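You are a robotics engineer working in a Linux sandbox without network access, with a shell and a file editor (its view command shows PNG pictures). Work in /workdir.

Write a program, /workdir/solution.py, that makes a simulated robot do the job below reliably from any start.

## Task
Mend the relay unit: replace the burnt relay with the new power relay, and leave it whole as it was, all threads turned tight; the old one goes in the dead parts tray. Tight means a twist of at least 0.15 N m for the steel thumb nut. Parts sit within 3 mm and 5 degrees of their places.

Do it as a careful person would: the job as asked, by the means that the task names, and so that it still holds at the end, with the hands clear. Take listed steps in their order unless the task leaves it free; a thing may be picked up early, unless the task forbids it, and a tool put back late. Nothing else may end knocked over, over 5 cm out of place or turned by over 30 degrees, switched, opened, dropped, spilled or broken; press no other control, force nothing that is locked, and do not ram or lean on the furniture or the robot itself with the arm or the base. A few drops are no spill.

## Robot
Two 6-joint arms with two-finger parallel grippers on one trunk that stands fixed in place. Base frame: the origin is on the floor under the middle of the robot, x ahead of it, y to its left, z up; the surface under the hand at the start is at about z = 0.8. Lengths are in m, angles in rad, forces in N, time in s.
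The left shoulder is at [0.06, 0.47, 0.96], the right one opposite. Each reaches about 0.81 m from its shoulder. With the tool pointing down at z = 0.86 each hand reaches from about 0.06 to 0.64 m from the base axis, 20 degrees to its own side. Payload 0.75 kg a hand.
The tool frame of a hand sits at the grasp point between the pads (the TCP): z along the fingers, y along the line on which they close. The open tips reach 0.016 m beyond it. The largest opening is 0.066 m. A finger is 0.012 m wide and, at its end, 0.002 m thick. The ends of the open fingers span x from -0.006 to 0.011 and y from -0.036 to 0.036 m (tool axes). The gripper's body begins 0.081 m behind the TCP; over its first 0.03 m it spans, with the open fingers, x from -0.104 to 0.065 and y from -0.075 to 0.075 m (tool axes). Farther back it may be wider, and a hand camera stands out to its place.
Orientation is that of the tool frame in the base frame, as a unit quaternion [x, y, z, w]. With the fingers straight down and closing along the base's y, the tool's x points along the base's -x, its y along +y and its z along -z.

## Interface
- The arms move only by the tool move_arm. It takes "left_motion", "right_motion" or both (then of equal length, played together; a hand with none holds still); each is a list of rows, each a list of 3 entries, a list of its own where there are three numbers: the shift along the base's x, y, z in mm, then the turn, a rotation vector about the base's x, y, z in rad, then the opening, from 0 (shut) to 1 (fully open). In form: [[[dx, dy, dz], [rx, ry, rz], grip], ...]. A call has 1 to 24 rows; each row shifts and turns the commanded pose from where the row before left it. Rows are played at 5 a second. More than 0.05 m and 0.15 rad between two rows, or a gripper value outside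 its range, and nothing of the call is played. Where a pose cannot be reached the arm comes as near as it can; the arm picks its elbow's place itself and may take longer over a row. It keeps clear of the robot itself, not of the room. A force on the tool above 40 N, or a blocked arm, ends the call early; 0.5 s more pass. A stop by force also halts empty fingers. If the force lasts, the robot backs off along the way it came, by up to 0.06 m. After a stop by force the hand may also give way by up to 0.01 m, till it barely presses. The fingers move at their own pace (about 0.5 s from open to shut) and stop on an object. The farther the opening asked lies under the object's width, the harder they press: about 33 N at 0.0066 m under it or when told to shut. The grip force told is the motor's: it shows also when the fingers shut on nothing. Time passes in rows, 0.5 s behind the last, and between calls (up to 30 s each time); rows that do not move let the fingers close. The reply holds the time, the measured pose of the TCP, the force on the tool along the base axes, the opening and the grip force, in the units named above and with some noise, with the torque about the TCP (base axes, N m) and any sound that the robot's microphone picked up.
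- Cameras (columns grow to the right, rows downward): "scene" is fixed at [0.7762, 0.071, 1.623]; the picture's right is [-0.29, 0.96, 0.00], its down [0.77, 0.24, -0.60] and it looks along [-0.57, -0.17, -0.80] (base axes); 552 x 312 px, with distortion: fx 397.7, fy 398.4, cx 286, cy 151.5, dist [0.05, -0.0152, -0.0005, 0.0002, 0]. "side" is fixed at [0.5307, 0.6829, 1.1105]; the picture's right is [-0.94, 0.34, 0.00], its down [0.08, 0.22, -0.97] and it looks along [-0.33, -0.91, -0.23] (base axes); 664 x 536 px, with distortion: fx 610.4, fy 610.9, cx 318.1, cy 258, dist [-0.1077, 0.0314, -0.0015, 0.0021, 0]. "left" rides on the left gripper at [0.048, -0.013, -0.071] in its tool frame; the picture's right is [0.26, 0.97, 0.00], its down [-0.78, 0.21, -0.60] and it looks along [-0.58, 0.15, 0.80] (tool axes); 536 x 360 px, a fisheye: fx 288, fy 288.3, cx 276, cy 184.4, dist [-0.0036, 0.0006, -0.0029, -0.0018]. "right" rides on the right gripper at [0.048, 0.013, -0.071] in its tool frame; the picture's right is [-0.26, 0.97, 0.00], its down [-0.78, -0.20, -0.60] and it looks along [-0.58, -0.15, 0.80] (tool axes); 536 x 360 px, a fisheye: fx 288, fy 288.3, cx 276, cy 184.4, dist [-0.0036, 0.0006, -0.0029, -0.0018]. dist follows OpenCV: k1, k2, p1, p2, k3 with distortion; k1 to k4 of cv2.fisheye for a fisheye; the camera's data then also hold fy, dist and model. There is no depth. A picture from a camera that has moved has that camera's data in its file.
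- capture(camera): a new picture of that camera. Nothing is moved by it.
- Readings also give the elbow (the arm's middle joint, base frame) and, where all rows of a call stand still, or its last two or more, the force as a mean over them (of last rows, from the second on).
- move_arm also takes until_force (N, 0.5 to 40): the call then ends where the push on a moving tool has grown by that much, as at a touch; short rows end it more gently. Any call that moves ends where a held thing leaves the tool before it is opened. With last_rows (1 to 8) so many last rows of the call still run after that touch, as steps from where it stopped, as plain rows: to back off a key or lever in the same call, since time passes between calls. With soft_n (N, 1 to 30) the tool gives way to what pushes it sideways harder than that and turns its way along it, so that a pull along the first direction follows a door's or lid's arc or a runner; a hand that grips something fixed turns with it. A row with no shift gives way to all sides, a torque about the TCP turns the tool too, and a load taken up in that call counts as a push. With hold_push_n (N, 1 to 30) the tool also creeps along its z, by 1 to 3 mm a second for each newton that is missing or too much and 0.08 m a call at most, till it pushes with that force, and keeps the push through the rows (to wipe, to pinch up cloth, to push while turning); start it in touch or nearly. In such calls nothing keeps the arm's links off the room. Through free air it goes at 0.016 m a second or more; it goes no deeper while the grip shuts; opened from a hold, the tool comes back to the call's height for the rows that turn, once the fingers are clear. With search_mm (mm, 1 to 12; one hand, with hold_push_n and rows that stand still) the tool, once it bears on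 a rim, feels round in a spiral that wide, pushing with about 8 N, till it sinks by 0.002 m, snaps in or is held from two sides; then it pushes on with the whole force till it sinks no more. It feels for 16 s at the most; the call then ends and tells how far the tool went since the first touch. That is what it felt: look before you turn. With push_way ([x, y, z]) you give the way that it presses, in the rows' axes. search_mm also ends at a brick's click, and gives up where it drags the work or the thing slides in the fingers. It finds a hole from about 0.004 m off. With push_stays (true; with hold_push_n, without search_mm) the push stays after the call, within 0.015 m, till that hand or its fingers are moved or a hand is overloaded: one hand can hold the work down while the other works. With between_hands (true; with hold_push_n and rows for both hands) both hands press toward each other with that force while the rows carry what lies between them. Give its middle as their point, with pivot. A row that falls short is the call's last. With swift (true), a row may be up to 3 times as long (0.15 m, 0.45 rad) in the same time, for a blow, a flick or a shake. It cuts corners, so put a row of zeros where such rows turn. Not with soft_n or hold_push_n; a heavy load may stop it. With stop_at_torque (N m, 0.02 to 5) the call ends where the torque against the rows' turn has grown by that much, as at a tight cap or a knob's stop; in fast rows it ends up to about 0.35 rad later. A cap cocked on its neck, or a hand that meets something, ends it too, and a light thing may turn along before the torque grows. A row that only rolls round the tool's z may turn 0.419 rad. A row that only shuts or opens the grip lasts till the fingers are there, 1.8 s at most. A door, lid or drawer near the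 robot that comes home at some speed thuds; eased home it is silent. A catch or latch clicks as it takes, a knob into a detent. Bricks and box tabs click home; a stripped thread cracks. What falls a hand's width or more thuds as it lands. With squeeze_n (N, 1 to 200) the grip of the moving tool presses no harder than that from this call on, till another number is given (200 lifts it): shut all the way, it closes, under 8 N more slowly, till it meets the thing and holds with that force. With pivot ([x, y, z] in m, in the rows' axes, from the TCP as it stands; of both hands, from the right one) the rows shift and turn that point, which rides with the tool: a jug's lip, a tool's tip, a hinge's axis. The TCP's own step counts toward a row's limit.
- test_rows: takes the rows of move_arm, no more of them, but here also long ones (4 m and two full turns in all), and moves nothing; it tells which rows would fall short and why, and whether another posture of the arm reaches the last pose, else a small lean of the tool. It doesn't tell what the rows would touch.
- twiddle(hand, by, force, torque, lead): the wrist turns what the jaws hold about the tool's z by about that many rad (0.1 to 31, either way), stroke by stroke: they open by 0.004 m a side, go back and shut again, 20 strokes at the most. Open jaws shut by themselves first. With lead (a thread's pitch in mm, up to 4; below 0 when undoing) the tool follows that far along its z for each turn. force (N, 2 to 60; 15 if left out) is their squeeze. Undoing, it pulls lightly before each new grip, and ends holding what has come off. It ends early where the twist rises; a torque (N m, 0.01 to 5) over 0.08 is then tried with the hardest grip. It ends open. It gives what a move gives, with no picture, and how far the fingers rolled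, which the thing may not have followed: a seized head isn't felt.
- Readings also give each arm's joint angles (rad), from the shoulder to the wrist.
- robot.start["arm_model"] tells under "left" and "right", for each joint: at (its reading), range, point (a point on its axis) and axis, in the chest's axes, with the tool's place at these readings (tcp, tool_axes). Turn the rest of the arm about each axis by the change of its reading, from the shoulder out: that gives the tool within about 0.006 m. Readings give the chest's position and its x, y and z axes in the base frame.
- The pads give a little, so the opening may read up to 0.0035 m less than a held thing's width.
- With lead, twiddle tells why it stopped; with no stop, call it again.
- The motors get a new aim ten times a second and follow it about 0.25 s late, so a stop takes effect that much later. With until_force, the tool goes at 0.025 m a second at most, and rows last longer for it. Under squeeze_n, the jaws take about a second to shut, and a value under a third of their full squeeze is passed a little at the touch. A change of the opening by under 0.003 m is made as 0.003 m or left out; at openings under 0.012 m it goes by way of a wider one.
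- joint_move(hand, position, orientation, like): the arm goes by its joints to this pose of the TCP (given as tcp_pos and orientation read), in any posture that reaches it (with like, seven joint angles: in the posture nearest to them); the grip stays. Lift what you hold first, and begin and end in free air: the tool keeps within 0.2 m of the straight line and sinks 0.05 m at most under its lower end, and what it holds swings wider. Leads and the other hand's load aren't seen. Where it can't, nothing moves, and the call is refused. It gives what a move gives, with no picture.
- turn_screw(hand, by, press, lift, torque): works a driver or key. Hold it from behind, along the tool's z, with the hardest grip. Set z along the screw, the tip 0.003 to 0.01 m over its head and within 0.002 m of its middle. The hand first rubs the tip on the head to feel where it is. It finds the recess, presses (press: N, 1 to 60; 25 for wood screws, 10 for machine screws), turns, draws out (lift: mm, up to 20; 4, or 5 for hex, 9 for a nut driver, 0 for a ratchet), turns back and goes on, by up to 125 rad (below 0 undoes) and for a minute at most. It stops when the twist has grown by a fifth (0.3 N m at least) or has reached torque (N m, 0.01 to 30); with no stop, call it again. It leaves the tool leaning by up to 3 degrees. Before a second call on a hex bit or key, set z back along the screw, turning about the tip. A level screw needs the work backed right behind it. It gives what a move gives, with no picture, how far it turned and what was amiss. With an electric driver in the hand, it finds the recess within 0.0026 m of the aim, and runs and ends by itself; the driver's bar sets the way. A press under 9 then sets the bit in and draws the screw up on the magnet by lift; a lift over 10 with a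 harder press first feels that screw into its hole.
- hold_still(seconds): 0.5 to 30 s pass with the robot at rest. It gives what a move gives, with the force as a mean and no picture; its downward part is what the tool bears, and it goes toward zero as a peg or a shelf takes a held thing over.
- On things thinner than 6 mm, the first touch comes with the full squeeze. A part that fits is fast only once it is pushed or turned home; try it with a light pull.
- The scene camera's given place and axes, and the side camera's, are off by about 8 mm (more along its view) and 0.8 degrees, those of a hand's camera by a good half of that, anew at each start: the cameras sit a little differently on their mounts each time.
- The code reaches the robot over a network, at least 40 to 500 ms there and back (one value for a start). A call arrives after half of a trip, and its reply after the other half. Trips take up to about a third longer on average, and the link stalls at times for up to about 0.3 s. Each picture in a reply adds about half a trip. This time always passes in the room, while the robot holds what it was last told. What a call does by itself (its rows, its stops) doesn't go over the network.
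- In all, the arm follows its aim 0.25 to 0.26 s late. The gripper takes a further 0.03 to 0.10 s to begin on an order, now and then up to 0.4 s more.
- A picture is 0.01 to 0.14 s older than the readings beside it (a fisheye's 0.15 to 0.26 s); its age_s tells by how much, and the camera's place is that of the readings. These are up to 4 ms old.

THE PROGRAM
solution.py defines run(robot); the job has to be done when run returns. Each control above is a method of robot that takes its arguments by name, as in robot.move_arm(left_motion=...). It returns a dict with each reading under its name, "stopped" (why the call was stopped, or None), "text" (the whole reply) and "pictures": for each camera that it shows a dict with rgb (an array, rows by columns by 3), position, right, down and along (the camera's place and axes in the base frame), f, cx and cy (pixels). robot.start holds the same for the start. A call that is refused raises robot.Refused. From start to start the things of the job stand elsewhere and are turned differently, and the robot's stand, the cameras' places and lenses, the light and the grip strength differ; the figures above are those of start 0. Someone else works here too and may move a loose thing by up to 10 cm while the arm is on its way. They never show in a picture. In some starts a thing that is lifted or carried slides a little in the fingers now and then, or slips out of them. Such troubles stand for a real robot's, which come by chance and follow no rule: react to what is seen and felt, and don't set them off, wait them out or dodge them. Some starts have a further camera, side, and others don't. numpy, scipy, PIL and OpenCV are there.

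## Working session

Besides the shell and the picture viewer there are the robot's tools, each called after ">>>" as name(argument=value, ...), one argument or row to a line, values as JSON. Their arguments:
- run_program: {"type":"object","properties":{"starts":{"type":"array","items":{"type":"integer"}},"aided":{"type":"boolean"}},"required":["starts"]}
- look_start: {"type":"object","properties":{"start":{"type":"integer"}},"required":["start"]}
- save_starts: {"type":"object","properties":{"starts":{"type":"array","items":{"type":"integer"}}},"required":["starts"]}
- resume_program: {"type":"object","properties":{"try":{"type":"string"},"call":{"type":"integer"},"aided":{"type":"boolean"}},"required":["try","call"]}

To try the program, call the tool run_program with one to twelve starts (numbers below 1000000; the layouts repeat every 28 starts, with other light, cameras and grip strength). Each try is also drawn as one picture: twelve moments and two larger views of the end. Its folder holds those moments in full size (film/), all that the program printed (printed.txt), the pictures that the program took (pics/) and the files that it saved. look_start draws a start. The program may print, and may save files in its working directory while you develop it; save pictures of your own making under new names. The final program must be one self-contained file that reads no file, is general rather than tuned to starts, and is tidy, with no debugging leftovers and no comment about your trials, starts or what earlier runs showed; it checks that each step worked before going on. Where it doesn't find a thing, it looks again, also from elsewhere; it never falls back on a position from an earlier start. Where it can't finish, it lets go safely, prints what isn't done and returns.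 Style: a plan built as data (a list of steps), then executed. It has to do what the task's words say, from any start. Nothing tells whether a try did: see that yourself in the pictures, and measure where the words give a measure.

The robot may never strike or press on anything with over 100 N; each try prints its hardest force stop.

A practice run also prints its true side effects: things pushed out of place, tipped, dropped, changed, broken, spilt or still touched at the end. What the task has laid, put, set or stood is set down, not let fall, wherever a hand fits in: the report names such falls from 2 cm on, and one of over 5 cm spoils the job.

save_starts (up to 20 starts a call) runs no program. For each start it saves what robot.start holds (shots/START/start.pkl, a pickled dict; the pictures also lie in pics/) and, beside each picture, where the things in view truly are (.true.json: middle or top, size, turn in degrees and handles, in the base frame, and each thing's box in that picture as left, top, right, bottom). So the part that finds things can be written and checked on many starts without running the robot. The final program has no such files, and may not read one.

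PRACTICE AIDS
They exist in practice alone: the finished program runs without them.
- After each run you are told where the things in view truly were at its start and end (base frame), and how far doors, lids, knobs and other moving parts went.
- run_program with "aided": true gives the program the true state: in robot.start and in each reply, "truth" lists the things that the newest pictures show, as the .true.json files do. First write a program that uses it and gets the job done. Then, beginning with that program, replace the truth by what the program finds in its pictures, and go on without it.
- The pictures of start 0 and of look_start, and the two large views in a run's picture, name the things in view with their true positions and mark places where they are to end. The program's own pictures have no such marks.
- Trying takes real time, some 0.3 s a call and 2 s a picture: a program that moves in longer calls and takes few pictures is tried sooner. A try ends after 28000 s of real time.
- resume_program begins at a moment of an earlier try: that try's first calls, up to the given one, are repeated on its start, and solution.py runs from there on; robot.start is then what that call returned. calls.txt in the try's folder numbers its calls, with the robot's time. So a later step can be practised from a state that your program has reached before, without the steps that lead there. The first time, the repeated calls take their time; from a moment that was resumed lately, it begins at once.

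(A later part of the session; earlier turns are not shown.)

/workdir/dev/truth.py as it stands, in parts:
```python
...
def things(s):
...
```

```bash
cd /workdir; for f in dev/dbg.py dev/x.py dev/e20.py dev/e6.py dev/e9.py dev/e10.py dev/e11.py dev/e12.py dev/e13.py dev/e14.py dev/e15.py dev/e16.py dev/e17.py dev/lib.py dev/truth.py grid.py; do echo "### $f"; cat $f; done
```

```text
### dev/dbg.py

# ---- development helpers
import pickle,os
np.set_printoptions(precision=2, suppress=True, linewidth=200)
_f=open('log.txt','a')
def P(*a): print(*a,file=_f); _f.flush()
def draw(pic,shape,T,sc=2,gam=0.7,im=None,col=(0,255,255)):
    if im is None: im=cv2.resize((255*(pic.rgb/255.)**gam).astype(np.uint8),None,fx=sc,fy=sc,interpolation=cv2.INTER_CUBIC)
    if shape is not None:
        for u in outline(pic,shape,T)[1]: cv2.circle(im,tuple(np.round(((u+0.5)*sc-0.5)*16).astype(int).tolist()),14,col,-1,cv2.LINE_AA,4)
    return im
def save(name,im): cv2.imwrite(name+'.png',np.ascontiguousarray(im[...,::-1]))
def things(r,name): return [t for t in r['truth'] if t['name']==name and 'centre' in t]
def show(A,tag=''):
    r=A.link.reply; h=A.hand
    P(tag,'t',r['time'],'p',A.tool[:3,3]*1000,'F',r[h+'_force'],'T',r[h+'_wrist_torque'],'w',r[h+'_gripper_width'],r[h+'_grip_force'],'roll',r[h+'_joint angles'][6],r['stopped'],extra(r))
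def extra(r):
    return [l for l in r['text'].split('\n') if not l.startswith(('time:','left_','right_','chest ','left joints','right joints'))]
def keep(name,**k): pickle.dump(k,open(name+'.pkl','wb'))
def armstate(A): return {k:v for k,v in A.__dict__.items() if k!='link'}
def restore(L,d):
    A=Arm.__new__(Arm); A.__dict__.update(d); A.link=L; return A
### dev/x.py
def tr(robot,name,cam='right'):
    r=robot.capture(camera=cam)
    return [(n[:5],t['centre'],t['yaw'],t['tilt']) for n in name for t in things(r,n)]
def snap(A,tag):
    A.link.call('hold_still',seconds=0.5); s=A.shoot(); keep(tag,d=s.__dict__); return s
def held(A,s,G,tag,label=True):
    sh=relay_shape(label); f=Fit(sh,[(s,A.mount)],G,[0.003,0.001,0.003,0.01,0.06,0.01],(12,8,5,3,2,2)); P(tag,'held',gap(G,f.pose)*1000,f.score,f.count)
    save(tag+'h',draw(s,sh,inv(A.mount)@f.pose)); return f.pose
def see_open(A,s,U,c,tag,H=None):
    if H is not None: s.hidden|=grown(s.silhouette(apply(inv(A.mount)@H,relay_shape().points)),4)
    sh=open_shape(c); f=Fit(sh,[(s,s.pose)],U,[0.005]*2+[0.002,0.008,0.008,0.05],(12,8,5,3,2,2)); P(tag,'open',gap(U,f.pose)*1000,f.score,f.count)
    save(tag,draw(s,sh,inv(s.pose)@f.pose)); return f.pose
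def see(A,s,sh,T,spread,tag,cam=None):
    cam=s.pose if cam is None else cam
    f=Fit(sh,[(s,cam)],T,spread,(12,8,5,3,2,2)); P(tag,gap(T,f.pose)*1000,'%.2f'%f.score,f.count)
    save(tag,draw(s,sh,inv(cam)@f.pose)); return f.pose
def hide(A,s,sh,H): s.hidden|=grown(s.silhouette(apply(inv(A.mount)@H,sh.points)),4)
def inhand(A,s,sh,H,spread,tag):
    d=A.tool[2,:3]*-1
    f=best_fit(sh,[(s,A.mount)],[shift(*d*k*MM)@H for k in(0,2.5,5,7.5,10,12.5)],spread); P(tag,gap(H,f.pose)*1000,'%.2f'%f.score,f.count)
    save(tag,draw(s,sh,inv(A.mount)@f.pose)); return f.pose
### dev/e20.py
VIEWS = [(0.06, 0.19, 0, 0), (0.05, 0.16, 1.2, 0), (0.05, 0.17, -1.2, 0), (0.09, 0.2, 0.3, 0.3), (0.02, 0.18, -0.5, -0.25), (0.03, 0.155, 0, 0)]
def rest(A):
    side=np.sign(A.shoulder[1]); p=A.shoulder+[0.27,0.08*side,0.1]
    A.follow(pose(spin(A.bearing(p))@DOWN,p),step=0.04)
def store(s,tag,r=None):
    d=dict(s.__dict__); d.pop('smooth'); keep(tag,d=d)
def survey(A,U):
    A.grip=0.6; shots=[]; top=apply(U,[0,0,0.085])
    for back,z,roll,lean in VIEWS:
        R=spin(A.bearing(top)+roll); G=A.leaned(pose(R@rot([0,lean,0])@DOWN,U[:3,3]+R@[-back,0,z]),top)
        G[2,3]=max(G[2,3],0.955); G=A.leaned(G)
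        A.follow(G,step=0.04); A.link.call('hold_still',seconds=0.5); shots.append(A.shoot(False))
        if norm(gap(G,A.tool))>0.1: P('view',gap(G,A.tool)*1000)
    U=learn_arm(A,shots,cover_shape(STUDS),U); P('cal',np.degrees(A.offsets),gap(A.read_mount,A.mount)*1000,A.errors)
    for i,s in enumerate(shots): store(s,A.hand+'cal%d'%i)
    return U
def run(robot):
    L=Link(robot); A=Arm(L,'right'); B=Arm(L,'left'); TT={}
    def snap(A,tag):
        L.call('hold_still',seconds=0.5); s=A.shoot(); store(s,tag)
    rest(A); rest(B); s=L.overview('scene'); store(s,'scene'); f=spot_cover(s,cover_shape(STUDS)); U=pose(spin(heading(f.pose)),np.r_[f.pose[:2,3],BENCH]); P('scene',f.score,U[:2,3])
    r=robot.capture(camera='scene'); TT=r['truth']+robot.start['truth']; g=lambda n:[t for t in TT if t['name']==n and 'centre' in t]
    U=survey(A,U); u=g('relay unit')[0]; P('U',(U[:3,3]-u['centre'])*1000,np.degrees(heading(U))-u['yaw'])
    A.grip=1.0
    for k,y in enumerate((-0.3,-0.55)):
        A.follow(pose(DOWN,[0.3,y,1.07]),step=0.04); snap(A,'zone%d'%k)
    r=robot.capture(camera='right'); TT=r['truth']+TT; n=np.array(g('power relay')[0]['centre'])
    for k,(roll,z) in enumerate(((0,0.97),(1.3,0.94),(-1.3,0.94))):
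        R=spin(A.bearing(n)+roll); A.go(pose(R@DOWN,np.r_[n[:2],z]+R@[-0.04,0,0])); snap(A,'relay%d'%k)
    r=robot.capture(camera='right'); T2=r['truth']
    rest(A); U2=survey(B,U); P('U2',gap(U,U2)*1000); B.grip=1.0; B.bias=U@inv(U2)
    for k,y in enumerate((0.2,0.45)):
        B.follow(pose(DOWN,[0.3,y,1.07]),step=0.04); snap(B,'left%d'%k)
    keep('state',A=armstate(A),B=armstate(B),U=U,T=TT,T2=T2); P('time',L.reply['time'])
### dev/e6.py
def tr(robot,name,cam='right'):
    return [(t['centre'],t['yaw'],t['tilt']) for t in things(robot.capture(camera=cam),name)]
def level(A,p,tol=0.0006):
    T=A.tool; A.go(pose(rot(np.cross(T[:3,2],-UP))@T[:3,:3],p),tol)
def see_cover(A,U,nuts,tag):
    A.link.call('hold_still',seconds=0.5); s=A.shoot(); shape=cover_shape(nuts)
    f=Fit(shape,[(s,s.pose)],U,[0.005]*2+[0.001,0.004,0.004,0.05],(12,8,5,3,2,2)); P(tag,'cover',gap(U,f.pose)*1000,f.score,f.count)
    save(tag,draw(s,shape,inv(s.pose)@f.pose)); return f.pose
def down(A,p,z):
    A.go(pose(DOWN,[p[0],p[1],0.97])); A.go(pose(DOWN,[p[0],p[1],z+0.01]),0.002); show(A,'over')
    for i in range(8):
        z0=A.tool[2,3]; A.slide(-UP*0.003); show(A,'d')
        if z0-A.tool[2,3]<0.0012 and A.read('force')[2]>3: break
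    A.set_grip(0.04); A.slide(UP*0.06)
def run(robot):
    d=pickle.load(open('/workdir/runs/015_start15/s2.pkl','rb')); L=Link(robot); A=restore(L,d['A']); U=d['U']
    A.slide(UP*0.04); A.play(A.rolls(3.4)); down(A,[0.27,-0.41],0.818); P(tr(robot,'steel thumb nut'))
    A.go(pose(DOWN,[0.27,-0.41,0.97]))
    n=apply(U,[-0.07,0.012,0.1]); A.go(pose(DOWN,n+[-0.03,0,0.05])); U=see_cover(A,U,STUDS[:1],'a')
    A.go(pose(DOWN,n+UP*0.025)); A.find_axis(2.7); U=see_cover(A,U,STUDS[:1],'b'); n=apply(U,[-0.07,0.012,0.1]); z=0.903
    level(A,np.r_[n[:2],z])
    for i in range(9):
        P('tilt',A.tool[:2,2]*1000,'err',(A.tool[:3,3]-np.r_[n[:2],z])*1000)
        A.settle(np.r_[n[:2],z],0.001)
        A.grip=0.; A.play([np.zeros(6)]*3+A.rolls(-5.5,0.00086)); z+=0.00086; show(A,'t')
        if i<8: A.grip=0.5; A.play([np.zeros(6)]*3+A.rolls(5.5))
    for i in range(4): A.slide(UP*0.002); show(A,'pull')
    P(tr(robot,'steel thumb nut'),tr(robot,'relay unit'))
    A.slide(UP*0.06); A.play(A.rolls(3.4)); down(A,[0.33,-0.41],0.818); P(tr(robot,'steel thumb nut'))
    A.go(pose(DOWN,[0.33,-0.41,0.97])); A.grip=0.5
    R=spin(heading(U)+np.pi/2)@DOWN
    for k,(off,RR) in enumerate((([-0.04,-0.05,0.06],R),([-0.04,0.03,0.06],R))):
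        A.go(pose(RR,apply(U,[0,0,0.1])+off)); U=see_cover(A,U,[],'c%d'%k)
    R=spin(heading(U)+np.pi)@DOWN
    A.go(pose(R,apply(U,[0,0,0.14]))); U=see_cover(A,U,[],'d'); A.go(pose(R,apply(U,[0,0,0.105])),0.0007); U=see_cover(A,U,[],'e')
    A.set_grip(0); show(A,'gripped'); keep('s3',A=armstate(A),B=d['B'],U=U); P(tr(robot,'unit cover'))
    for i in range(5): A.slide(UP*0.004); show(A,'lift')
    P(tr(robot,'unit cover')); A.slide(UP*0.08); show(A,'lift');P(tr(robot,'unit cover','side'))
    A.go(pose(R,[0.36,-0.56,1.0])); P(tr(robot,'unit cover')); A.go(pose(R,[0.36,-0.56,0.895]))
    for i in range(8):
        z0=A.tool[2,3]; A.slide(-UP*0.004); show(A,'d')
        if z0-A.tool[2,3]<0.0015 and A.read('force')[2]>1: break
    A.set_grip(0.04); A.slide(UP*0.1); P(tr(robot,'unit cover'))
    A.grip=1.0
    for k,(dx,dy,z,roll) in enumerate(((-0.06,0,0.98,0),(-0.03,0,0.93,0),(-0.03,0,0.93,1.57),(-0.03,0,0.93,-1.57),(-0.03,0,0.95,2.9))):
        R=spin(roll); A.go(pose(R@DOWN,np.r_[U[:2,3],z]+R@[dx,dy,0])); L.call('hold_still',seconds=0.5); s=A.shoot(); keep('in%d'%k,d=s.__dict__)
    A.go(pose(DOWN,[0.3,-0.35,1.05]))
    for c in('scene','side'): r=robot.capture(camera=c); P([t for t in r['truth'] if 'relay' in t['name'] or 'unit' in t['name']])
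    keep('s4',A=armstate(A),B=d['B'],U=U)
### dev/e9.py
def tr(robot,name,cam='right'):
    r=robot.capture(camera=cam)
    return [(t['centre'],t['yaw'],t['tilt']) for n in name for t in things(r,n)]
def run(robot):
    d=pickle.load(open('/workdir/runs/018_start15/s5.pkl','rb')); L=Link(robot); A=restore(L,d['A']); U=d['U']
    z0=A.tool[2,3]; Z=np.zeros(6)
    def pull(f):
        for i in range(4):
            if A.read('force')[2]<-f or A.tool[2,3]>z0+0.012: break
            A.play([np.r_[0,0,0.0016,0,0,0],Z])
    def rock(ax,a):
        w=U[:3,ax]*a; piv=np.array([0,0,-0.035]); return np.r_[piv-rot(w)@piv,w]
    for ax,a in ((0,0.05),(0,0.1),(1,0.06),(1,0.12),(2,0.08)):
        for k in range(2):
            pull(9)
            for sg in(1,-1):
                s=rock(ax,a*sg); A.play([s/2,s/2,Z]); show(A,'rock %d %g'%(ax,a*sg)); A.play([-s/2,-s/2,Z])
        show(A,'mid'); P(tr(robot,['burnt relay','relay unit']))
        if A.tool[2,3]>z0+0.012: return
    for i in range(25):
        A.play([np.r_[0,0,0.003,0,0,0],Z]); show(A,'pull')
        if i%3==2: P(tr(robot,['burnt relay','relay unit']))
        if A.read('force')[2]>-7: break
    P(tr(robot,['burnt relay','relay unit']))
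### dev/e10.py
def tr(robot,name,cam='right'):
    r=robot.capture(camera=cam)
    return [(n[:5],t['centre'],t['yaw'],t['tilt']) for n in name for t in things(r,n)]
def snap(A,tag):
    A.link.call('hold_still',seconds=0.5); s=A.shoot(); keep(tag,d=s.__dict__); return s
def held(A,s,G,tag,label=True):
    sh=relay_shape(label); f=Fit(sh,[(s,A.mount)],G,[0.003,0.001,0.003,0.01,0.06,0.01],(12,8,5,3,2,2)); P(tag,'held',gap(G,f.pose)*1000,f.score,f.count)
    save(tag+'h',draw(s,sh,inv(A.mount)@f.pose)); return f.pose
def see_open(A,s,U,c,tag,H=None):
    if H is not None: s.hidden|=grown(s.silhouette(apply(inv(A.mount)@H,relay_shape().points)),4)
    sh=open_shape(c); f=Fit(sh,[(s,s.pose)],U,[0.005]*2+[0.002,0.008,0.008,0.05],(12,8,5,3,2,2)); P(tag,'open',gap(U,f.pose)*1000,f.score,f.count)
    save(tag,draw(s,sh,inv(s.pose)@f.pose)); return f.pose
def run(robot):
    d=pickle.load(open('/workdir/runs/018_start15/s5.pkl','rb')); L=Link(robot); A=restore(L,d['A']); U=d['U']
    A.slide(UP*0.05,step=0.01); R=spin(heading(U)+np.pi)@DOWN
    H=inv(pose(R,apply(U,[0,-0.0285,0.075])))@U@shift(0,-0.028,0.032)
    A.go(pose(R,[0.255,-0.28,0.95])); H=held(A,snap(A,'b0'),H,'b0',False)
    G=pose(U[:3,:3],[0.255,-0.28,0.806])@inv(H); A.go(G,0.002); show(A,'over'); P(tr(robot,['burnt relay']))
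    for i in range(8):
        z0=A.tool[2,3]; A.slide(-UP*0.002); show(A,'d')
        if z0-A.tool[2,3]<0.0008 and A.read('force')[2]>3: break
    A.set_grip(0.04); A.slide(UP*0.09); P(tr(robot,['burnt relay']))
    N=pose(spin(np.radians(-83)),[0.360,-0.317,0.811]); Rn=spin(heading(N)+np.pi)@DOWN; A.grip=0.7
    A.go(pose(Rn,N[:3,3]+UP*0.12)); A.go(pose(Rn,N[:3,3]+UP*0.075),0.002); s=snap(A,'n0'); sh=relay_shape()
    f=Fit(sh,[(s,s.pose)],N,[0.003]*2+[0.001,0.01,0.01,0.05],(12,8,5,3,2,2)); P('new',gap(N,f.pose)*1000,f.score); N=f.pose; save('n0',draw(s,sh,inv(s.pose)@N))
    A.go(pose(Rn,N[:3,3]+UP*0.047),0.0007); A.set_grip(0); show(A,'grip'); H=inv(A.tool)@N
    for i in range(4): A.slide(UP*0.004); show(A,'lift')
    A.slide(UP*0.08,step=0.01); H=held(A,snap(A,'n1'),H,'n1')
    S=lambda dz:U@shift(0,-0.028,0.041+dz); c=['good','empty','good']
    A.go(S(0.065)@inv(H)); s=snap(A,'i0'); H=held(A,s,H,'i0'); U=see_open(A,s,U,c,'i0',H)
    A.go(S(0.03)@inv(H),0.001); s=snap(A,'i1'); H=held(A,s,H,'i1'); U=see_open(A,s,U,c,'i1',H)
    A.go(S(0.005)@inv(H),0.0007)
    for k in range(4):
        s=snap(A,'j%d'%k); H=held(A,s,H,'j%d'%k); U=see_open(A,s,U,c,'j%d'%k,H); e=gap(A.tool@H,S(0.003)); P('err',e*1000,tr(robot,['power relay','relay unit']))
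        if norm(e[:2])<0.0005: break
        A.settle(A.tool[:3,3]+e[:3],0.0004)
    keep('s7',A=armstate(A),B=d['B'],U=U,H=H)
    for i in range(16):
        A.slide(-UP*0.002); show(A,'push'); P(gap(S(-0.009),A.tool@H)*1000)
        if A.read('force')[2]>30: break
    P(tr(robot,['power relay','relay unit'])); A.set_grip(0.04); A.slide(UP*0.06); snap(A,'k'); P(tr(robot,['power relay','relay unit']))
    keep('s8',A=armstate(A),B=d['B'],U=U,H=H)
### dev/e11.py
def run(robot):
    d=pickle.load(open('/workdir/runs/020_start15/s8.pkl','rb')); L=Link(robot); A=restore(L,d['A']); U=d['U']; g=['good']*3
    C=pose(spin(np.radians(-101)),[0.357,-0.565,0.776]); R=spin(heading(C)+np.pi)@DOWN; sh=cover_shape([]); A.grip=0.5
    A.slide(UP*0.05); A.go(pose(R,apply(C,[0,0,0.2]))); A.go(pose(R,apply(C,[0,0,0.14])),0.002)
    C=see(A,snap(A,'c0'),sh,C,[0.005,0.005,0.002,0.008,0.008,0.05],'c0'); R=spin(heading(C)+np.pi)@DOWN
    A.go(pose(R,apply(C,[0,0,0.105])),0.0007); A.set_grip(0); show(A,'grip'); H=inv(A.tool)@C; sp=[0.002,0.001,0.002,0.03,0.06,0.02]
    A.slide(UP*0.02,step=0.006); H=see(A,snap(A,'c1'),sh,H,sp,'c1',A.mount)
    A.slide(UP*0.095,step=0.008); show(A,'up')
    for k,off in enumerate(([0.07,0.06,0.088],[0.0,0.06,0.088],[0.0,-0.06,0.088])):
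        A.go(U@shift(*off)@inv(H),step=0.015); s=snap(A,'d%d'%k); H=see(A,s,sh,H,sp,'d%dh'%k,A.mount); hide(A,s,sh,H)
        V=see(A,s,open_shape(g),U,[0.003]*2+[0.002,0.005,0.005,0.02],'d%d'%k)
    A.go(U@shift(0,0,0.082)@inv(H),0.0006); show(A,'over'); P(gap(U,A.tool@H)*1000,tr(robot,['unit cover','relay unit'],'side'))
    keep('s9',A=armstate(A),B=d['B'],U=U,H=H)
    for i in range(30):
        z0=A.tool[2,3]; e=gap(A.tool@H,U); A.slide(np.r_[e[:2]*0.7,-0.008 if e[2]<-0.022 else -0.003],step=0.004); show(A,'d'); P(gap(U,A.tool@H)*1000)
        if A.read('force')[2]>8: break
    P(tr(robot,['unit cover','relay unit'],'side'))
    A.set_grip(0.035); A.slide(UP*0.04); U=see(A,snap(A,'e'),sh,U,[0.003]*3+[0.02]*3,'e'); P(tr(robot,['unit cover','relay unit']))
    keep('s10',A=armstate(A),B=d['B'],U=U,H=H)
    N=pose(p=[0.267,-0.413,0.8]); ns=nut_shape(); A.grip=0.6
    A.go(pose(DOWN,N[:3,3]+UP*0.17)); A.go(pose(DOWN,N[:3,3]+UP*0.05),0.002); N=see(A,snap(A,'n0'),ns,N,[0.004,0.004,0.001,0.004,0.004,0.001],'n0')
    A.go(pose(DOWN,N[:3,3]+UP*0.0195),0.0006); A.set_grip(0); show(A,'nut'); H=inv(A.tool)@N; A.slide(UP*0.03,step=0.01)
    H=see(A,snap(A,'n1'),ns,H,[0.003,0.001,0.002,0.02,0.06,0.001],'n1',A.mount); P('H',H[:3,3]*1000,H[:3,2])
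    A.slide(UP*0.1); S=pose(p=apply(U,[0.07,0.012,0.098]))
    A.go(shift(z=0.025)@S@inv(H)); s=snap(A,'n2'); hide(A,s,ns,H); U=see(A,s,sh,U,[0.003]*3+[0.005,0.005,0.02],'n2'); S=pose(p=apply(U,[0.07,0.012,0.098]))
    A.find_axis(-2.7); T=A.tool; N=T@H; A.go(pose(rot(np.cross(N[:3,2],UP))@N[:3,:3],S[:3,3]+UP*0.004)@inv(H),0.0005)
    s=snap(A,'n3'); H=see(A,s,ns,H,[0.002,0.001,0.002,0.02,0.03,0.001],'n3h',A.mount); hide(A,s,ns,H); U=see(A,s,sh,U,[0.003]*3+[0.005,0.005,0.02],'n3'); S=pose(p=apply(U,[0.07,0.012,0.098]))
    A.settle(A.tool[:3,3]+S[:3,3]+UP*0.002-(A.tool@H)[:3,3],0.0004); P(((A.tool@H)[:3,3]-S[:3,3])*1000,(A.tool@H)[:3,2])
    keep('s11',A=armstate(A),B=d['B'],U=U,H=H)
    for i in range(12):
        z0=A.tool[2,3]; A.slide(-UP*0.0015); show(A,'d'); P(((A.tool@H)[:3,3]-S[:3,3])*1000)
        if A.read('force')[2]>7: break
    P(tr(robot,['steel thumb nut'])); z=A.tool[2,3]
    for i in range(14):
        A.grip=0.; A.play([np.zeros(6)]*3); A.play(A.rolls(5.5,-0.00086),stop_at_torque=0.2,squeeze_n=15); show(A,'t'); stop=L.reply['stopped']; P(tr(robot,['steel thumb nut','relay unit']))
        if stop: break
        A.grip=0.5; A.play([np.zeros(6)]*3+A.rolls(-5.5)); z-=0.00086; A.settle(np.r_[S[:2,3],z],0.001)
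    keep('s12',A=armstate(A),B=d['B'],U=U,H=H)
### dev/e12.py
def run(robot):
    d=pickle.load(open('/workdir/runs/020_start15/s8.pkl','rb')); L=Link(robot); A=restore(L,d['A']); U=d['U']; g=['good']*3
    C=pose(spin(np.radians(-101)),[0.357,-0.565,0.776]); R=spin(heading(C)+np.pi)@DOWN; sh=cover_shape([]); A.grip=0.5
    A.go(pose(R,apply(U,[0,0,0.15])),0.002); U=see(A,snap(A,'u'),open_shape(g),U,[0.003]*3+[0.005,0.005,0.02],'u'); P('U',U[:3,3],U[:3,2])
    A.go(pose(R,apply(C,[0,0,0.2]))); A.go(pose(R,apply(C,[0,0,0.14])),0.002)
    C=see(A,snap(A,'c0'),sh,C,[0.005,0.005,0.002,0.008,0.008,0.05],'c0'); R=spin(heading(C)+np.pi)@DOWN
    A.go(pose(R,apply(C,[0,0,0.1035])),0.0007); A.set_grip(0); show(A,'grip'); H=inv(A.tool)@C; sp=[0.002,0.001,0.002,0.02,0.06,0.02]
    A.slide(UP*0.02,step=0.006); H=inhand(A,snap(A,'c1'),sh,H,sp,'c1')
    A.slide(UP*0.095,step=0.008); show(A,'up')
    A.go(U@shift(0,0,0.09)@inv(H),0.002,step=0.015); H=inhand(A,snap(A,'d0'),sh,H,sp,'d0')
    A.go(U@shift(0,0,0.082)@inv(H),0.0006); show(A,'over'); P(gap(U,A.tool@H)*1000,tr(robot,['unit cover','relay unit'],'side'))
    for z in(0.06,0.04,0.022):
        e=gap(A.tool@H,U@shift(z=z)); A.slide(e[:3],step=0.004); show(A,'d'); H=inhand(A,snap(A,'d1'),sh,H,sp,'d1'); P(gap(U,A.tool@H)*1000)
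    A.go(U@shift(z=0.02)@inv(H),0.0005); P(gap(U,A.tool@H)*1000,tr(robot,['unit cover','relay unit'],'side'))
    keep('s9',A=armstate(A),B=d['B'],U=U,H=H)
    for i in range(12):
        z0=A.tool[2,3]; e=gap(A.tool@H,U); A.slide(np.r_[e[:2]*0.7,-0.003],step=0.004); show(A,'d'); P(gap(U,A.tool@H)*1000)
        if A.read('force')[2]>6: break
    P(tr(robot,['unit cover','relay unit'],'side'))
    if gap(U,A.tool@H)[2]>0.004: return
    A.set_grip(0.035); A.slide(UP*0.04); U=see(A,snap(A,'e'),sh,U,[0.003]*3+[0.02]*3,'e'); P(tr(robot,['unit cover','relay unit']))
    keep('s10',A=armstate(A),B=d['B'],U=U,H=H)
    N=pose(p=[0.267,-0.413,0.8]); ns=nut_shape(); A.grip=0.6
    A.go(pose(DOWN,N[:3,3]+UP*0.17)); A.go(pose(DOWN,N[:3,3]+UP*0.05),0.002); N=see(A,snap(A,'n0'),ns,N,[0.004,0.004,0.001,0.004,0.004,0.001],'n0')
    A.go(pose(DOWN,N[:3,3]+UP*0.0195),0.0006); A.set_grip(0); show(A,'nut'); H=inv(A.tool)@N; A.slide(UP*0.03,step=0.01); sp=[0.003,0.001,0.002,0.01,0.03,0.001]
    H=inhand(A,snap(A,'n1'),ns,H,sp,'n1'); P('H',H[:3,3]*1000,H[:3,2])
    A.slide(UP*0.1); S=pose(p=apply(U,[0.07,0.012,0.098]))
    A.go(shift(z=0.025)@S@inv(H)); s=snap(A,'n2'); hide(A,s,ns,H); U=see(A,s,sh,U,[0.003]*3+[0.005,0.005,0.02],'n2'); S=pose(p=apply(U,[0.07,0.012,0.098]))
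    A.find_axis(-2.7); T=A.tool; N=T@H; A.go(pose(rot(np.cross(N[:3,2],UP))@N[:3,:3],S[:3,3]+UP*0.004)@inv(H),0.0005)
    s=snap(A,'n3'); H=inhand(A,s,ns,H,sp,'n3h'); hide(A,s,ns,H); U=see(A,s,sh,U,[0.003]*3+[0.005,0.005,0.02],'n3'); S=pose(p=apply(U,[0.07,0.012,0.098]))
    A.settle(A.tool[:3,3]+S[:3,3]+UP*0.002-(A.tool@H)[:3,3],0.0004); P(((A.tool@H)[:3,3]-S[:3,3])*1000,(A.tool@H)[:3,2])
    keep('s11',A=armstate(A),B=d['B'],U=U,H=H)
    for i in range(12):
        z0=A.tool[2,3]; A.slide(-UP*0.0015); show(A,'d'); P(((A.tool@H)[:3,3]-S[:3,3])*1000)
        if A.read('force')[2]>7: break
    P(tr(robot,['steel thumb nut'])); z=A.tool[2,3]
    for i in range(14):
        A.grip=0.; A.play([np.zeros(6)]*3); A.play(A.rolls(5.5,-0.00086),stop_at_torque=0.2,squeeze_n=15); show(A,'t'); stop=L.reply['stopped']; P(tr(robot,['steel thumb nut','relay unit']))
        if stop or A.width<0.01: break
        A.grip=0.5; A.play([np.zeros(6)]*3+A.rolls(-5.5)); z-=0.00086; A.settle(np.r_[S[:2,3],z],0.001)
    keep('s12',A=armstate(A),B=d['B'],U=U,H=H)
### dev/e13.py
def run(robot):
    d=pickle.load(open('/workdir/runs/022_start15/s12.pkl','rb')); L=Link(robot); A=restore(L,d['A']); U=d['U']; Z=np.zeros(6)
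    A.grip=0.; A.play([Z]*3,squeeze_n=200); A.play(A.rolls(4.4,-0.0007)); show(A,'t'); P(tr(robot,['steel thumb nut','relay unit'])[1:])
    for i in range(22):
        A.play(A.rolls(0.06)+[Z,Z]); P(i,A.tool[:3,3]*1000,A.read('joint angles')[6],A.read('wrist_torque'),A.read('force'),A.width,extra(L.reply))
        if i%3==2: P(tr(robot,['steel thumb nut','relay unit'])[1:])
    for i in range(22):
        A.play(A.rolls(-0.06)+[Z,Z]); P(i,A.tool[:3,3]*1000,A.read('joint angles')[6],A.read('wrist_torque'),A.read('force'),A.width,extra(L.reply))
        if i%3==2: P(tr(robot,['steel thumb nut','relay unit'])[1:])
### dev/e14.py
def run(robot):
    d=pickle.load(open('/workdir/runs/022_start15/s12.pkl','rb')); L=Link(robot); A=restore(L,d['A']); U=d['U']; Z=np.zeros(6); n=apply(U,[0.07,0.012,0.103])
    def turn(a,k):
        for i in range(k):
            A.play(A.rolls(a,pace=0.05)+[Z,Z]); t=[A.read('wrist_torque')[2]]
            for j in range(2): L.call('hold_still',seconds=0.5); t.append(A.read('wrist_torque')[2])
            P(i,(A.tool[:3,3]-n)*1000,'%.0f'%np.degrees(A.read('joint angles')[6]),np.array(t),A.read('force'),A.width,extra(L.reply),[x[2] for x in tr(robot,['steel thumb nut','relay unit'])[-2:]])
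    A.grip=0.5; A.play([Z]*3+A.rolls(-5)); A.settle(n,0.0005); A.set_grip(0)
    turn(0.14,22); turn(-0.14,12)
### dev/e15.py
def run(robot):
    d=pickle.load(open('/workdir/runs/022_start15/s12.pkl','rb')); L=Link(robot); A=restore(L,d['A']); U=d['U']; Z=np.zeros(6); n=apply(U,[0.07,0.012,0.103])
    A.grip=0.5; A.play([Z]*3+A.rolls(-3))
    for a,pace,tq in((0.5,0.05,0.15),(0.5,0.05,0.25),(0.5,0.05,0.35),(0.5,0.05,0.5),(0.5,0.15,0.5),(0.5,0.3,0.5),(-0.3,0.03,0.1),(-0.3,0.03,0.15),(-0.3,0.03,0.2),(-0.3,0.03,0.3),(-0.3,0.03,0.1)):
        A.set_grip(0.033); A.lag*=0; A.go(pose(spin(0)@DOWN,n),0.0006); A.axis=A.read_pose()[:3,2]; A.set_grip(0); q=A.read('joint angles')[6]; t0=A.read('wrist_torque')[2]
        A.play(A.rolls(a,pace=pace),stop_at_torque=tq)
        P(a,pace,tq,(A.tool[:3,3]-n)*1000,'%.1f'%np.degrees(A.read('joint angles')[6]-q),t0,A.read('wrist_torque')[2],A.read('force'),A.width,[x[:40] for x in extra(L.reply)],[x[2] for x in tr(robot,['steel thumb nut','relay unit'])[-2:]])
### dev/e16.py
def run(robot):
    d=pickle.load(open('/workdir/runs/013_start15/s1.pkl','rb')); L=Link(robot); A=restore(L,d['A']); U=d['U']; Z=np.zeros(6); n=apply(U,[0.07,0.012,0.103]); A.axis=A.read_pose()[:3,2]
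    def st(): return [x[2] for x in tr(robot,['steel thumb nut','relay unit'])]
    P(st())
    for a,pace,tq in((-0.3,0.03,0.08),(-0.3,0.03,0.12),(-0.3,0.03,0.16),(-0.3,0.03,0.2),(-0.3,0.03,0.2),(0.5,0.05,0.1),(0.5,0.05,0.13),(0.5,0.05,0.16),(0.5,0.05,0.18),(0.5,0.05,0.2),(0.5,0.05,0.22),(0.5,0.05,0.22),(-0.3,0.03,0.3),(-0.3,0.03,0.3)):
        A.set_grip(0.033); A.lag*=0; A.go(pose(spin(0)@DOWN,n),0.0006); A.axis=A.read_pose()[:3,2]; A.play(A.rolls(np.sign(a)*0.1)); A.set_grip(0); q=A.read('joint angles')[6]; t0=A.read('wrist_torque')[2]
        A.play(A.rolls(a,pace=pace),stop_at_torque=tq)
        P(a,pace,tq,(A.tool[:3,3]-n)*1000,'%.1f'%np.degrees(A.read('joint angles')[6]-q),t0,A.read('wrist_torque')[2],A.read('force'),A.width,[x[:20] for x in extra(L.reply)],st())
    A.set_grip(0.033); A.slide(UP*0.04); R=spin(heading(U)+np.pi)@DOWN
    A.go(pose(R,apply(U,[0,0,0.14]))); A.go(pose(R,apply(U,[0,0,0.104])),0.001); A.set_grip(0)
    for w in([1,0,0],[0,-1,0],[-0.7,0.7,0]):
        for i in range(7):
            s=U[:3,:3]@w*0.008; A.play([np.r_[s/2,0,0,0]]*2); P(w,A.tool[:3,3]*1000,A.read('force'),A.read('wrist_torque'),A.width,extra(L.reply),tr(robot,['relay unit']))
### dev/e17.py
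def run(robot):
    d=pickle.load(open('/workdir/runs/013_start15/s1.pkl','rb')); L=Link(robot); A=restore(L,d['A']); U=d['U']; Z=np.zeros(6); A.axis=A.read_pose()[:3,2]
    n=apply(U,[0.07,0.012,0.095]); out=unit((n-A.shoulder)*[1,1,0]); lean=rot(np.cross(out,UP)*np.radians(9))
    def st(): return [x[1:] for x in tr(robot,['steel thumb nut','relay unit']) if x[1][1]<-0.1]
    def aim(h): A.settle(n+UP*h-A.tool[:3,2]*0.0105,0.001)
    A.grip=0.55; A.slide(UP*0.03); A.go(pose(lean@DOWN,n+UP*0.04)); A.find_axis(2.7)
    T=A.tool; A.go(pose(rot(np.cross(T[:3,2],lean@-UP))@T[:3,:3],n+UP*0.035),0.002); P(A.tool[:3,2]); h=0
    for i in range(9):
        aim(h); A.grip=0.; A.play([Z]*3+A.rolls(-5.5,0.00086)); h=min(h+0.00086,0.0065)
        P(i,(apply(A.tool,[0,0,0.0105])-n)*1000,A.read('force'),A.width,extra(L.reply),st())
        A.grip=0.55; A.play([Z]*3+A.rolls(5.5))
    keep('t1',A=armstate(A),U=U)
    A.play(A.rolls(-5.5)); h=0.006
    for i in range(10):
        aim(h); A.grip=0.; A.play([Z]*3); A.play(A.rolls(5.5,-0.00086),stop_at_torque=0.13); h=max(h-0.00086,0); stop=L.reply['stopped']
        P(i,(apply(A.tool,[0,0,0.0105])-n)*1000,A.read('force'),A.width,A.read('joint angles')[6],[x[:20] for x in extra(L.reply)],st())
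        if A.width<0.015: break
        A.grip=0.55; A.play([Z]*3+A.rolls(-2.7-A.joints()[5]))
### dev/lib.py
import glob,os,pickle,sys
_cwd=os.getcwd(); os.chdir('/tmp')
for f in sorted(glob.glob('/workdir/src/[a-y]_*.py'))+['/workdir/dev/dbg.py']: exec(compile(open(f).read(),f,'exec'))
os.chdir(_cwd)
def pic(path):
    s=Picture.__new__(Picture); s.__dict__.update(pickle.load(open('/workdir/runs/'+path+'.pkl','rb'))['d'])
    s.smooth=cv2.GaussianBlur(s.rgb.astype(np.float32),(0,0),0.6); s.__dict__.setdefault('grey',np.zeros(3)); return s
def sheet(ims,n,f='/workdir/v/a.png'):
    ims=list(ims); H=max(i.shape[0] for i in ims); W=max(i.shape[1] for i in ims)
    ims=[np.pad(i,((0,H-i.shape[0]),(0,W-i.shape[1]),(0,0))) for i in ims]
    while len(ims)%n: ims.append(np.zeros_like(ims[0]))
    cv2.imwrite(f,np.ascontiguousarray(np.vstack([np.hstack(ims[i:i+n]) for i in range(0,len(ims),n)])[...,::-1]))
def ortho(s,T,z,x0,x1,y0,y1,sc=5,gam=0.7,grid=10):
    X,Y=np.meshgrid(np.arange(x0,x1,1/sc),np.arange(y1,y0,-1/sc))
    uv=s.pixels(apply(T,np.stack([X,Y,X*0+z],-1)*MM)).astype(np.float32)
    im=cv2.remap((255*(s.rgb/255.)**gam).astype(np.uint8),uv[...,0],uv[...,1],cv2.INTER_CUBIC)
    if grid:
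        for x in range(int(np.ceil(x0/grid))*grid,int(x1),grid):
            for y in range(int(np.ceil(y0/grid))*grid,int(y1),grid): cv2.circle(im,(int((x-x0)*sc),int((y1-y)*sc)),2 if x==0 or y==0 else 1,(255,0,255),-1)
    return im
class Fixed(Shape):
    cnt=None
    def add(self,p,w):
        self.n=getattr(self,'n',[])+[len(p)]; return Shape.add(self,p,w)
    def line(self,a,b):
        if self.cnt is None: return Shape.line(self,a,b)
        a,way=np.array(a,float),np.subtract(b,a); trim=min(1/norm(way),0.25); sh=np.linspace(trim,1-trim,self.cnt[len(getattr(self,'n',[]))])[:,None]
        return self.add(a+sh*way,way+0*sh)
    def ring(self,x,y,z,r):
        if self.cnt is None: return Shape.ring(self,x,y,z,r)
        a=np.linspace(0,2*np.pi,self.cnt[len(getattr(self,'n',[]))],endpoint=False); sp=np.c_[np.cos(a),np.sin(a),0*a]
        return self.add([x,y,z]+r*sp,np.cross(UP,sp))
def bundle(make,par,obs,step=2,reaches=(6,5,4,3,2,2,2),free=None,prior=2.,spread=[0.001]*3+[0.004]*3):
    """obs: [pic, T(thing in base)]"""
    def mk(p,cnt):
        m=Fixed(step); m.cnt=cnt; make(m,p); return m
    cnt=mk(par,None).n; names=free or list(par); par=dict(par); par0=dict(par); G0=[o[1].copy() for o in obs]
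    for reach in reaches:
        m=mk(par,cnt); dP=[(mk({**par,k:par[k]+0.01},cnt).points-m.points)/0.01 for k in names]
        H=np.eye(len(names))*0.1/prior**2; b=H@np.array([par[k]-par0[k] for k in names]); sc=[]
        for o,g in zip(obs,G0):
            s=o[0]; f=Fit(m,[(s,s.pose)],g if reach>3 else o[1],spread,(reach,reach)); o[1]=f.pose; T=inv(s.pose)@f.pose; sc.append(f.score)
            i,px,n=outline(s,m,T); off,st=s.edges(px,n,reach); r,J=f.misses(np.eye(4),s,inv(s.pose),m.points[i],n,px+n*off[:,None])
            w=np.clip(st/8-0.4,0,1)/(1+(r/max(0.35*reach,0.6))**2)**2
            K=np.stack([(d[i]*J[:,:3]).sum(1) for d in dP],1); W=np.diag(0.25/np.square(spread))
            A=J.T@(J*w[:,None])+W; Bm=J.T@(K*w[:,None]); e=gap(np.eye(4),inv(g)@f.pose)
            H+=K.T@(K*w[:,None])-Bm.T@np.linalg.solve(A,Bm); b+=K.T@(w*r)-Bm.T@np.linalg.solve(A,J.T@(w*r)+W@e)
        x=-np.linalg.solve(H,b)
        for k,v in zip(names,x): par[k]+=v
    sd=0.4*np.sqrt(np.diag(inv(H)))
    print(np.round(sc,2),' '.join('%s=%.2f(%.2f)'%(k,par[k],s_) for k,s_ in zip(names,sd)))
    return par,mk(par,cnt)
### dev/truth.py
import json,pickle,numpy as np
def things(s):
    T={}
    for c in ['scene','right','left','side']:
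        try: t=json.load(open(f'/workdir/shots/{s}/pics/000_{c}.true.json'))
        except: continue
        for x in t['things']:
            if 'centre' in x and 'size' in x:
                T.setdefault(x['name'],[])
                if x['centre'] not in [y['centre'] for y in T[x['name']]]: T[x['name']].append(x)
    return T
if __name__=='__main__':
    SR=np.array([.06,-.47]); SL=np.array([.06,.47])
    f=lambda x:'%.3f/%.3f'%(np.linalg.norm(np.array(x['centre'][:2])-SR),np.linalg.norm(np.array(x['centre'][:2])-SL))
    print('R/L  nutL nutR unit relay holder tray')
    for s in range(28):
        T=things(s); n=sorted(T['steel thumb nut'],key=lambda x:-x['centre'][1])
        print(s,f(n[0]),f(n[1]),f(T['relay unit'][0]),f(T['power relay'][0])[:5],f(T['relay holder'][0])[:5],f(T['dead parts tray'][0]) if 'dead parts tray' in T else '',T['relay unit'][0]['yaw'])
### grid.py
import sys,numpy as np,cv2
from PIL import Image
out=sys.argv[1]; n=int(sys.argv[2]); sc=float(sys.argv[3]); fs=sys.argv[4:]
ims=[]
for f in fs:
    im=np.array(Image.open(f).convert('RGB'))
    im=cv2.resize(im,None,fx=sc,fy=sc,interpolation=cv2.INTER_CUBIC)
    cv2.putText(im,f.split('/')[-1][:-4],(3,15),0,0.55,(255,255,0),1); ims.append(im)
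H=max(i.shape[0] for i in ims); W=max(i.shape[1] for i in ims)
ims=[np.pad(i,((0,H-i.shape[0]),(0,W-i.shape[1]),(0,0))) for i in ims]
while len(ims)%n: ims.append(np.zeros_like(ims[0]))
Image.fromarray(np.vstack([np.hstack(ims[i:i+n]) for i in range(0,len(ims),n)])).save(out)
```

View /workdir/start0/pics/000_scene.png

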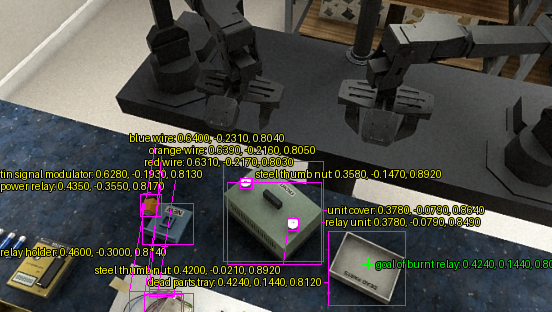

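```bash
cd /workdir; python3 dev/truth.py; python3 - <<'E'
import sys; sys.path.insert(0,'dev')
from truth import things
for s in range(28):
    T=things(s); r=T['power relay'][0]; h=T['relay holder'][0]; t=T.get('dead parts tray',[{}])[0]
    print(s,'relay',r['centre'],r['yaw'],r['tilt'],'holder',h['centre'],h['yaw'],h['size'],'unit',T['relay unit'][0]['centre'],'tray',t.get('centre'),t.get('yaw'))
E
```

```text
R/L  nutL nutR unit relay holder tray
0 0.576/0.609 0.439/0.685 0.504/0.634 0.392 0.435 0.714/0.489 -116.0
1 0.575/0.591 0.508/0.726 0.528/0.655 0.459 0.510 0.717/0.545 -72.0
2 0.553/0.619 0.459/0.742 0.495/0.674 0.370 0.416 0.737/0.479 -87.0
3 0.572/0.561 0.438/0.653 0.502/0.596 0.424 0.422 0.727/0.461 -109.0
4 0.579/0.682 0.537/0.816 0.543/0.746 0.432 0.438 0.737/0.592 -70.0
5 0.567/0.490 0.443/0.615 0.498/0.547 0.483 0.438 0.772/0.393 -91.0
6 0.539/0.689 0.486/0.822 0.497/0.752 0.514 0.494 0.738/0.587 -75.0
7 0.532/0.534 0.502/0.671 0.501/0.605 0.419 0.416 0.740/0.458 -48.0
8 0.586/0.626 0.462/0.719 0.518/0.661 0.386 0.403 0.674/0.444 -106.0
9 0.444/0.657 0.365/0.792 0.390/0.722 0.330 0.329  -81.0
10 0.627/0.561 0.560/0.695 0.580/0.623 0.415 0.467 0.753/0.451 -70.0
11 0.639/0.530 0.529/0.644 0.575/0.580 0.486 0.547 0.799/0.434 -89.0
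12 0.581/0.578 0.453/0.675 0.512/0.615 0.426 0.469 0.757/0.524 -105.0
13 0.539/0.583 0.453/0.715 0.484/0.645 0.417 0.377 0.716/0.499 -79.0
14 0.560/0.577 0.495/0.714 0.513/0.643 0.362 0.360 0.691/0.453 -69.0
15 0.511/0.590 0.388/0.703 0.444/0.638 0.337 0.335 0.650/0.482 -100.0
16 0.538/0.584 0.400/0.667 0.467/0.613 0.390 0.388 0.706/0.468 -117.0
17 0.608/0.553 0.568/0.692 0.573/0.622 0.484 0.512 0.815/0.406 -57.0
18 0.496/0.594 0.434/0.733 0.450/0.663 0.343 0.342 0.628/0.526 -67.0
19 0.606/0.689 0.471/0.741 0.536/0.701 0.440 0.488 0.763/0.541 -123.0
20 0.573/0.611 0.437/0.685 0.503/0.635 0.420 0.436 0.702/0.489 -117.0
21 0.614/0.625 0.497/0.719 0.548/0.662 0.431 0.406 0.744/0.496 -102.0
22 0.607/0.604 0.534/0.733 0.557/0.664 0.454 0.462 0.727/0.520 -76.0
23 0.524/0.550 0.426/0.683 0.463/0.613 0.371 0.435 0.737/0.397 -80.0
24 0.566/0.577 0.429/0.659 0.495/0.606 0.434 0.425 0.673/0.456 -116.0
25 0.612/0.595 0.573/0.734 0.578/0.663 0.498 0.525 0.836/0.544 -61.0
26 0.532/0.624 0.445/0.753 0.476/0.683 0.357 0.379 0.649/0.554 -83.0
27 0.654/0.556 0.521/0.635 0.583/0.583 0.439 0.412 0.772/0.427 -108.0
0 relay [0.435, -0.355, 0.817] 99.0 90 holder [0.46, -0.3, 0.814] -90.0 [0.08, 0.08, 0.028] unit [0.378, -0.079, 0.849] tray [0.424, 0.144, 0.812] -100.0
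1 relay [0.477, -0.278, 0.822] 36.0 90 holder [0.528, -0.267, 0.814] -118.0 [0.08, 0.08, 0.028] unit [0.416, -0.08, 0.849] tray [0.474, 0.116, 0.812] -84.0
2 relay [0.412, -0.357, 0.814] -66.0 90 holder [0.43, -0.279, 0.814] -76.0 [0.08, 0.08, 0.028] unit [0.401, -0.111, 0.849] tray [0.431, 0.167, 0.812] -86.0
3 relay [0.433, -0.269, 0.833] -98.0 0 holder [0.431, -0.269, 0.814] -98.0 [0.08, 0.08, 0.028] unit [0.342, -0.055, 0.849] tray [0.408, 0.168, 0.812] -118.0
4 relay [0.461, -0.309, 0.822] 107.0 90 holder [0.476, -0.334, 0.814] -73.0 [0.08, 0.08, 0.028] unit [0.49, -0.139, 0.849] tray [0.524, 0.102, 0.812] -115.0
5 relay [0.415, -0.142, 0.818] 48.0 79 holder [0.4, -0.194, 0.814] -96.0 [0.08, 0.08, 0.028] unit [0.288, -0.027, 0.849] tray [0.375, 0.235, 0.812] -46.0
6 relay [0.555, -0.331, 0.822] -124.0 90 holder [0.542, -0.363, 0.814] -92.0 [0.08, 0.08, 0.028] unit [0.456, -0.169, 0.849] tray [0.521, 0.106, 0.812] -120.0
7 relay [0.38, -0.2, 0.822] -100.0 117 holder [0.411, -0.247, 0.814] -108.0 [0.08, 0.08, 0.028] unit [0.349, -0.061, 0.849] tray [0.414, 0.18, 0.812] -94.0
8 relay [0.386, -0.263, 0.822] 139.0 90 holder [0.415, -0.279, 0.814] -117.0 [0.08, 0.08, 0.028] unit [0.412, -0.09, 0.849] tray [0.353, 0.137, 0.812] -86.0
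9 relay [0.373, -0.364, 0.833] -106.0 0 holder [0.371, -0.363, 0.814] -106.0 [0.08, 0.08, 0.028] unit [0.338, -0.196, 0.849] tray None None
10 relay [0.396, -0.226, 0.814] 178.0 90 holder [0.468, -0.243, 0.814] -76.0 [0.08, 0.08, 0.028] unit [0.435, -0.028, 0.849] tray [0.416, 0.193, 0.812] -94.0
11 relay [0.459, -0.193, 0.819] 75.0 62 holder [0.508, -0.156, 0.814] -90.0 [0.08, 0.08, 0.028] unit [0.395, -0.003, 0.849] tray [0.428, 0.239, 0.812] 39.0
12 relay [0.44, -0.277, 0.817] 72.0 70 holder [0.495, -0.295, 0.814] -98.0 [0.08, 0.08, 0.028] unit [0.369, -0.062, 0.849] tray [0.482, 0.159, 0.812] -99.0
13 relay [0.423, -0.264, 0.822] -18.0 90 holder [0.391, -0.29, 0.814] -122.0 [0.08, 0.08, 0.028] unit [0.368, -0.097, 0.849] tray [0.434, 0.14, 0.812] -79.0
14 relay [0.371, -0.285, 0.833] -95.0 0 holder [0.369, -0.285, 0.814] -95.0 [0.08, 0.08, 0.028] unit [0.394, -0.08, 0.849] tray [0.376, 0.145, 0.812] -127.0
15 relay [0.36, -0.317, 0.833] -83.0 0 holder [0.358, -0.318, 0.814] -83.0 [0.08, 0.08, 0.028] unit [0.322, -0.112, 0.849] tray [0.37, 0.101, 0.812] -103.0
16 relay [0.39, -0.262, 0.833] -99.0 0 holder [0.388, -0.262, 0.814] -99.0 [0.08, 0.08, 0.028] unit [0.323, -0.084, 0.849] tray [0.4, 0.149, 0.812] -166.0
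17 relay [0.491, -0.249, 0.82] -45.0 103 holder [0.496, -0.202, 0.814] -87.0 [0.08, 0.08, 0.028] unit [0.428, -0.031, 0.849] tray [0.411, 0.266, 0.812] -79.0
18 relay [0.393, -0.386, 0.816] -143.0 68 holder [0.373, -0.332, 0.814] -55.0 [0.08, 0.08, 0.028] unit [0.35, -0.126, 0.849] tray [0.393, 0.063, 0.812] -93.0
19 relay [0.478, -0.334, 0.82] -108.0 115 holder [0.53, -0.337, 0.814] -115.0 [0.08, 0.08, 0.028] unit [0.456, -0.109, 0.849] tray [0.499, 0.154, 0.812] -96.0
20 relay [0.442, -0.296, 0.822] -106.0 90 holder [0.444, -0.263, 0.814] -70.0 [0.08, 0.08, 0.028] unit [0.377, -0.08, 0.849] tray [0.416, 0.135, 0.812] -76.0
21 relay [0.46, -0.309, 0.815] 18.0 99 holder [0.408, -0.26, 0.814] -75.0 [0.08, 0.08, 0.028] unit [0.438, -0.073, 0.849] tray [0.45, 0.164, 0.812] -69.0
22 relay [0.485, -0.31, 0.822] 98.0 90 holder [0.504, -0.344, 0.814] -123.0 [0.08, 0.08, 0.028] unit [0.447, -0.069, 0.849] tray [0.46, 0.137, 0.812] -79.0
23 relay [0.383, -0.287, 0.816] 83.0 69 holder [0.441, -0.26, 0.814] -90.0 [0.08, 0.08, 0.028] unit [0.319, -0.086, 0.849] tray [0.355, 0.205, 0.812] -82.0
24 relay [0.425, -0.235, 0.822] 101.0 90 holder [0.437, -0.273, 0.814] -82.0 [0.08, 0.08, 0.028] unit [0.344, -0.065, 0.849] tray [0.364, 0.13, 0.812] -10.0
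25 relay [0.526, -0.293, 0.822] 52.0 90 holder [0.538, -0.253, 0.814] -63.0 [0.08, 0.08, 0.028] unit [0.463, -0.056, 0.849] tray [0.54, 0.215, 0.812] -97.0
26 relay [0.381, -0.313, 0.822] 121.0 90 holder [0.415, -0.336, 0.814] -79.0 [0.08, 0.08, 0.028] unit [0.391, -0.128, 0.849] tray [0.434, 0.061, 0.812] 86.0
27 relay [0.38, -0.169, 0.814] -89.0 90 holder [0.398, -0.235, 0.814] -95.0 [0.08, 0.08, 0.028] unit [0.405, 0.0, 0.849] tray [0.406, 0.22, 0.812] -117.0
```

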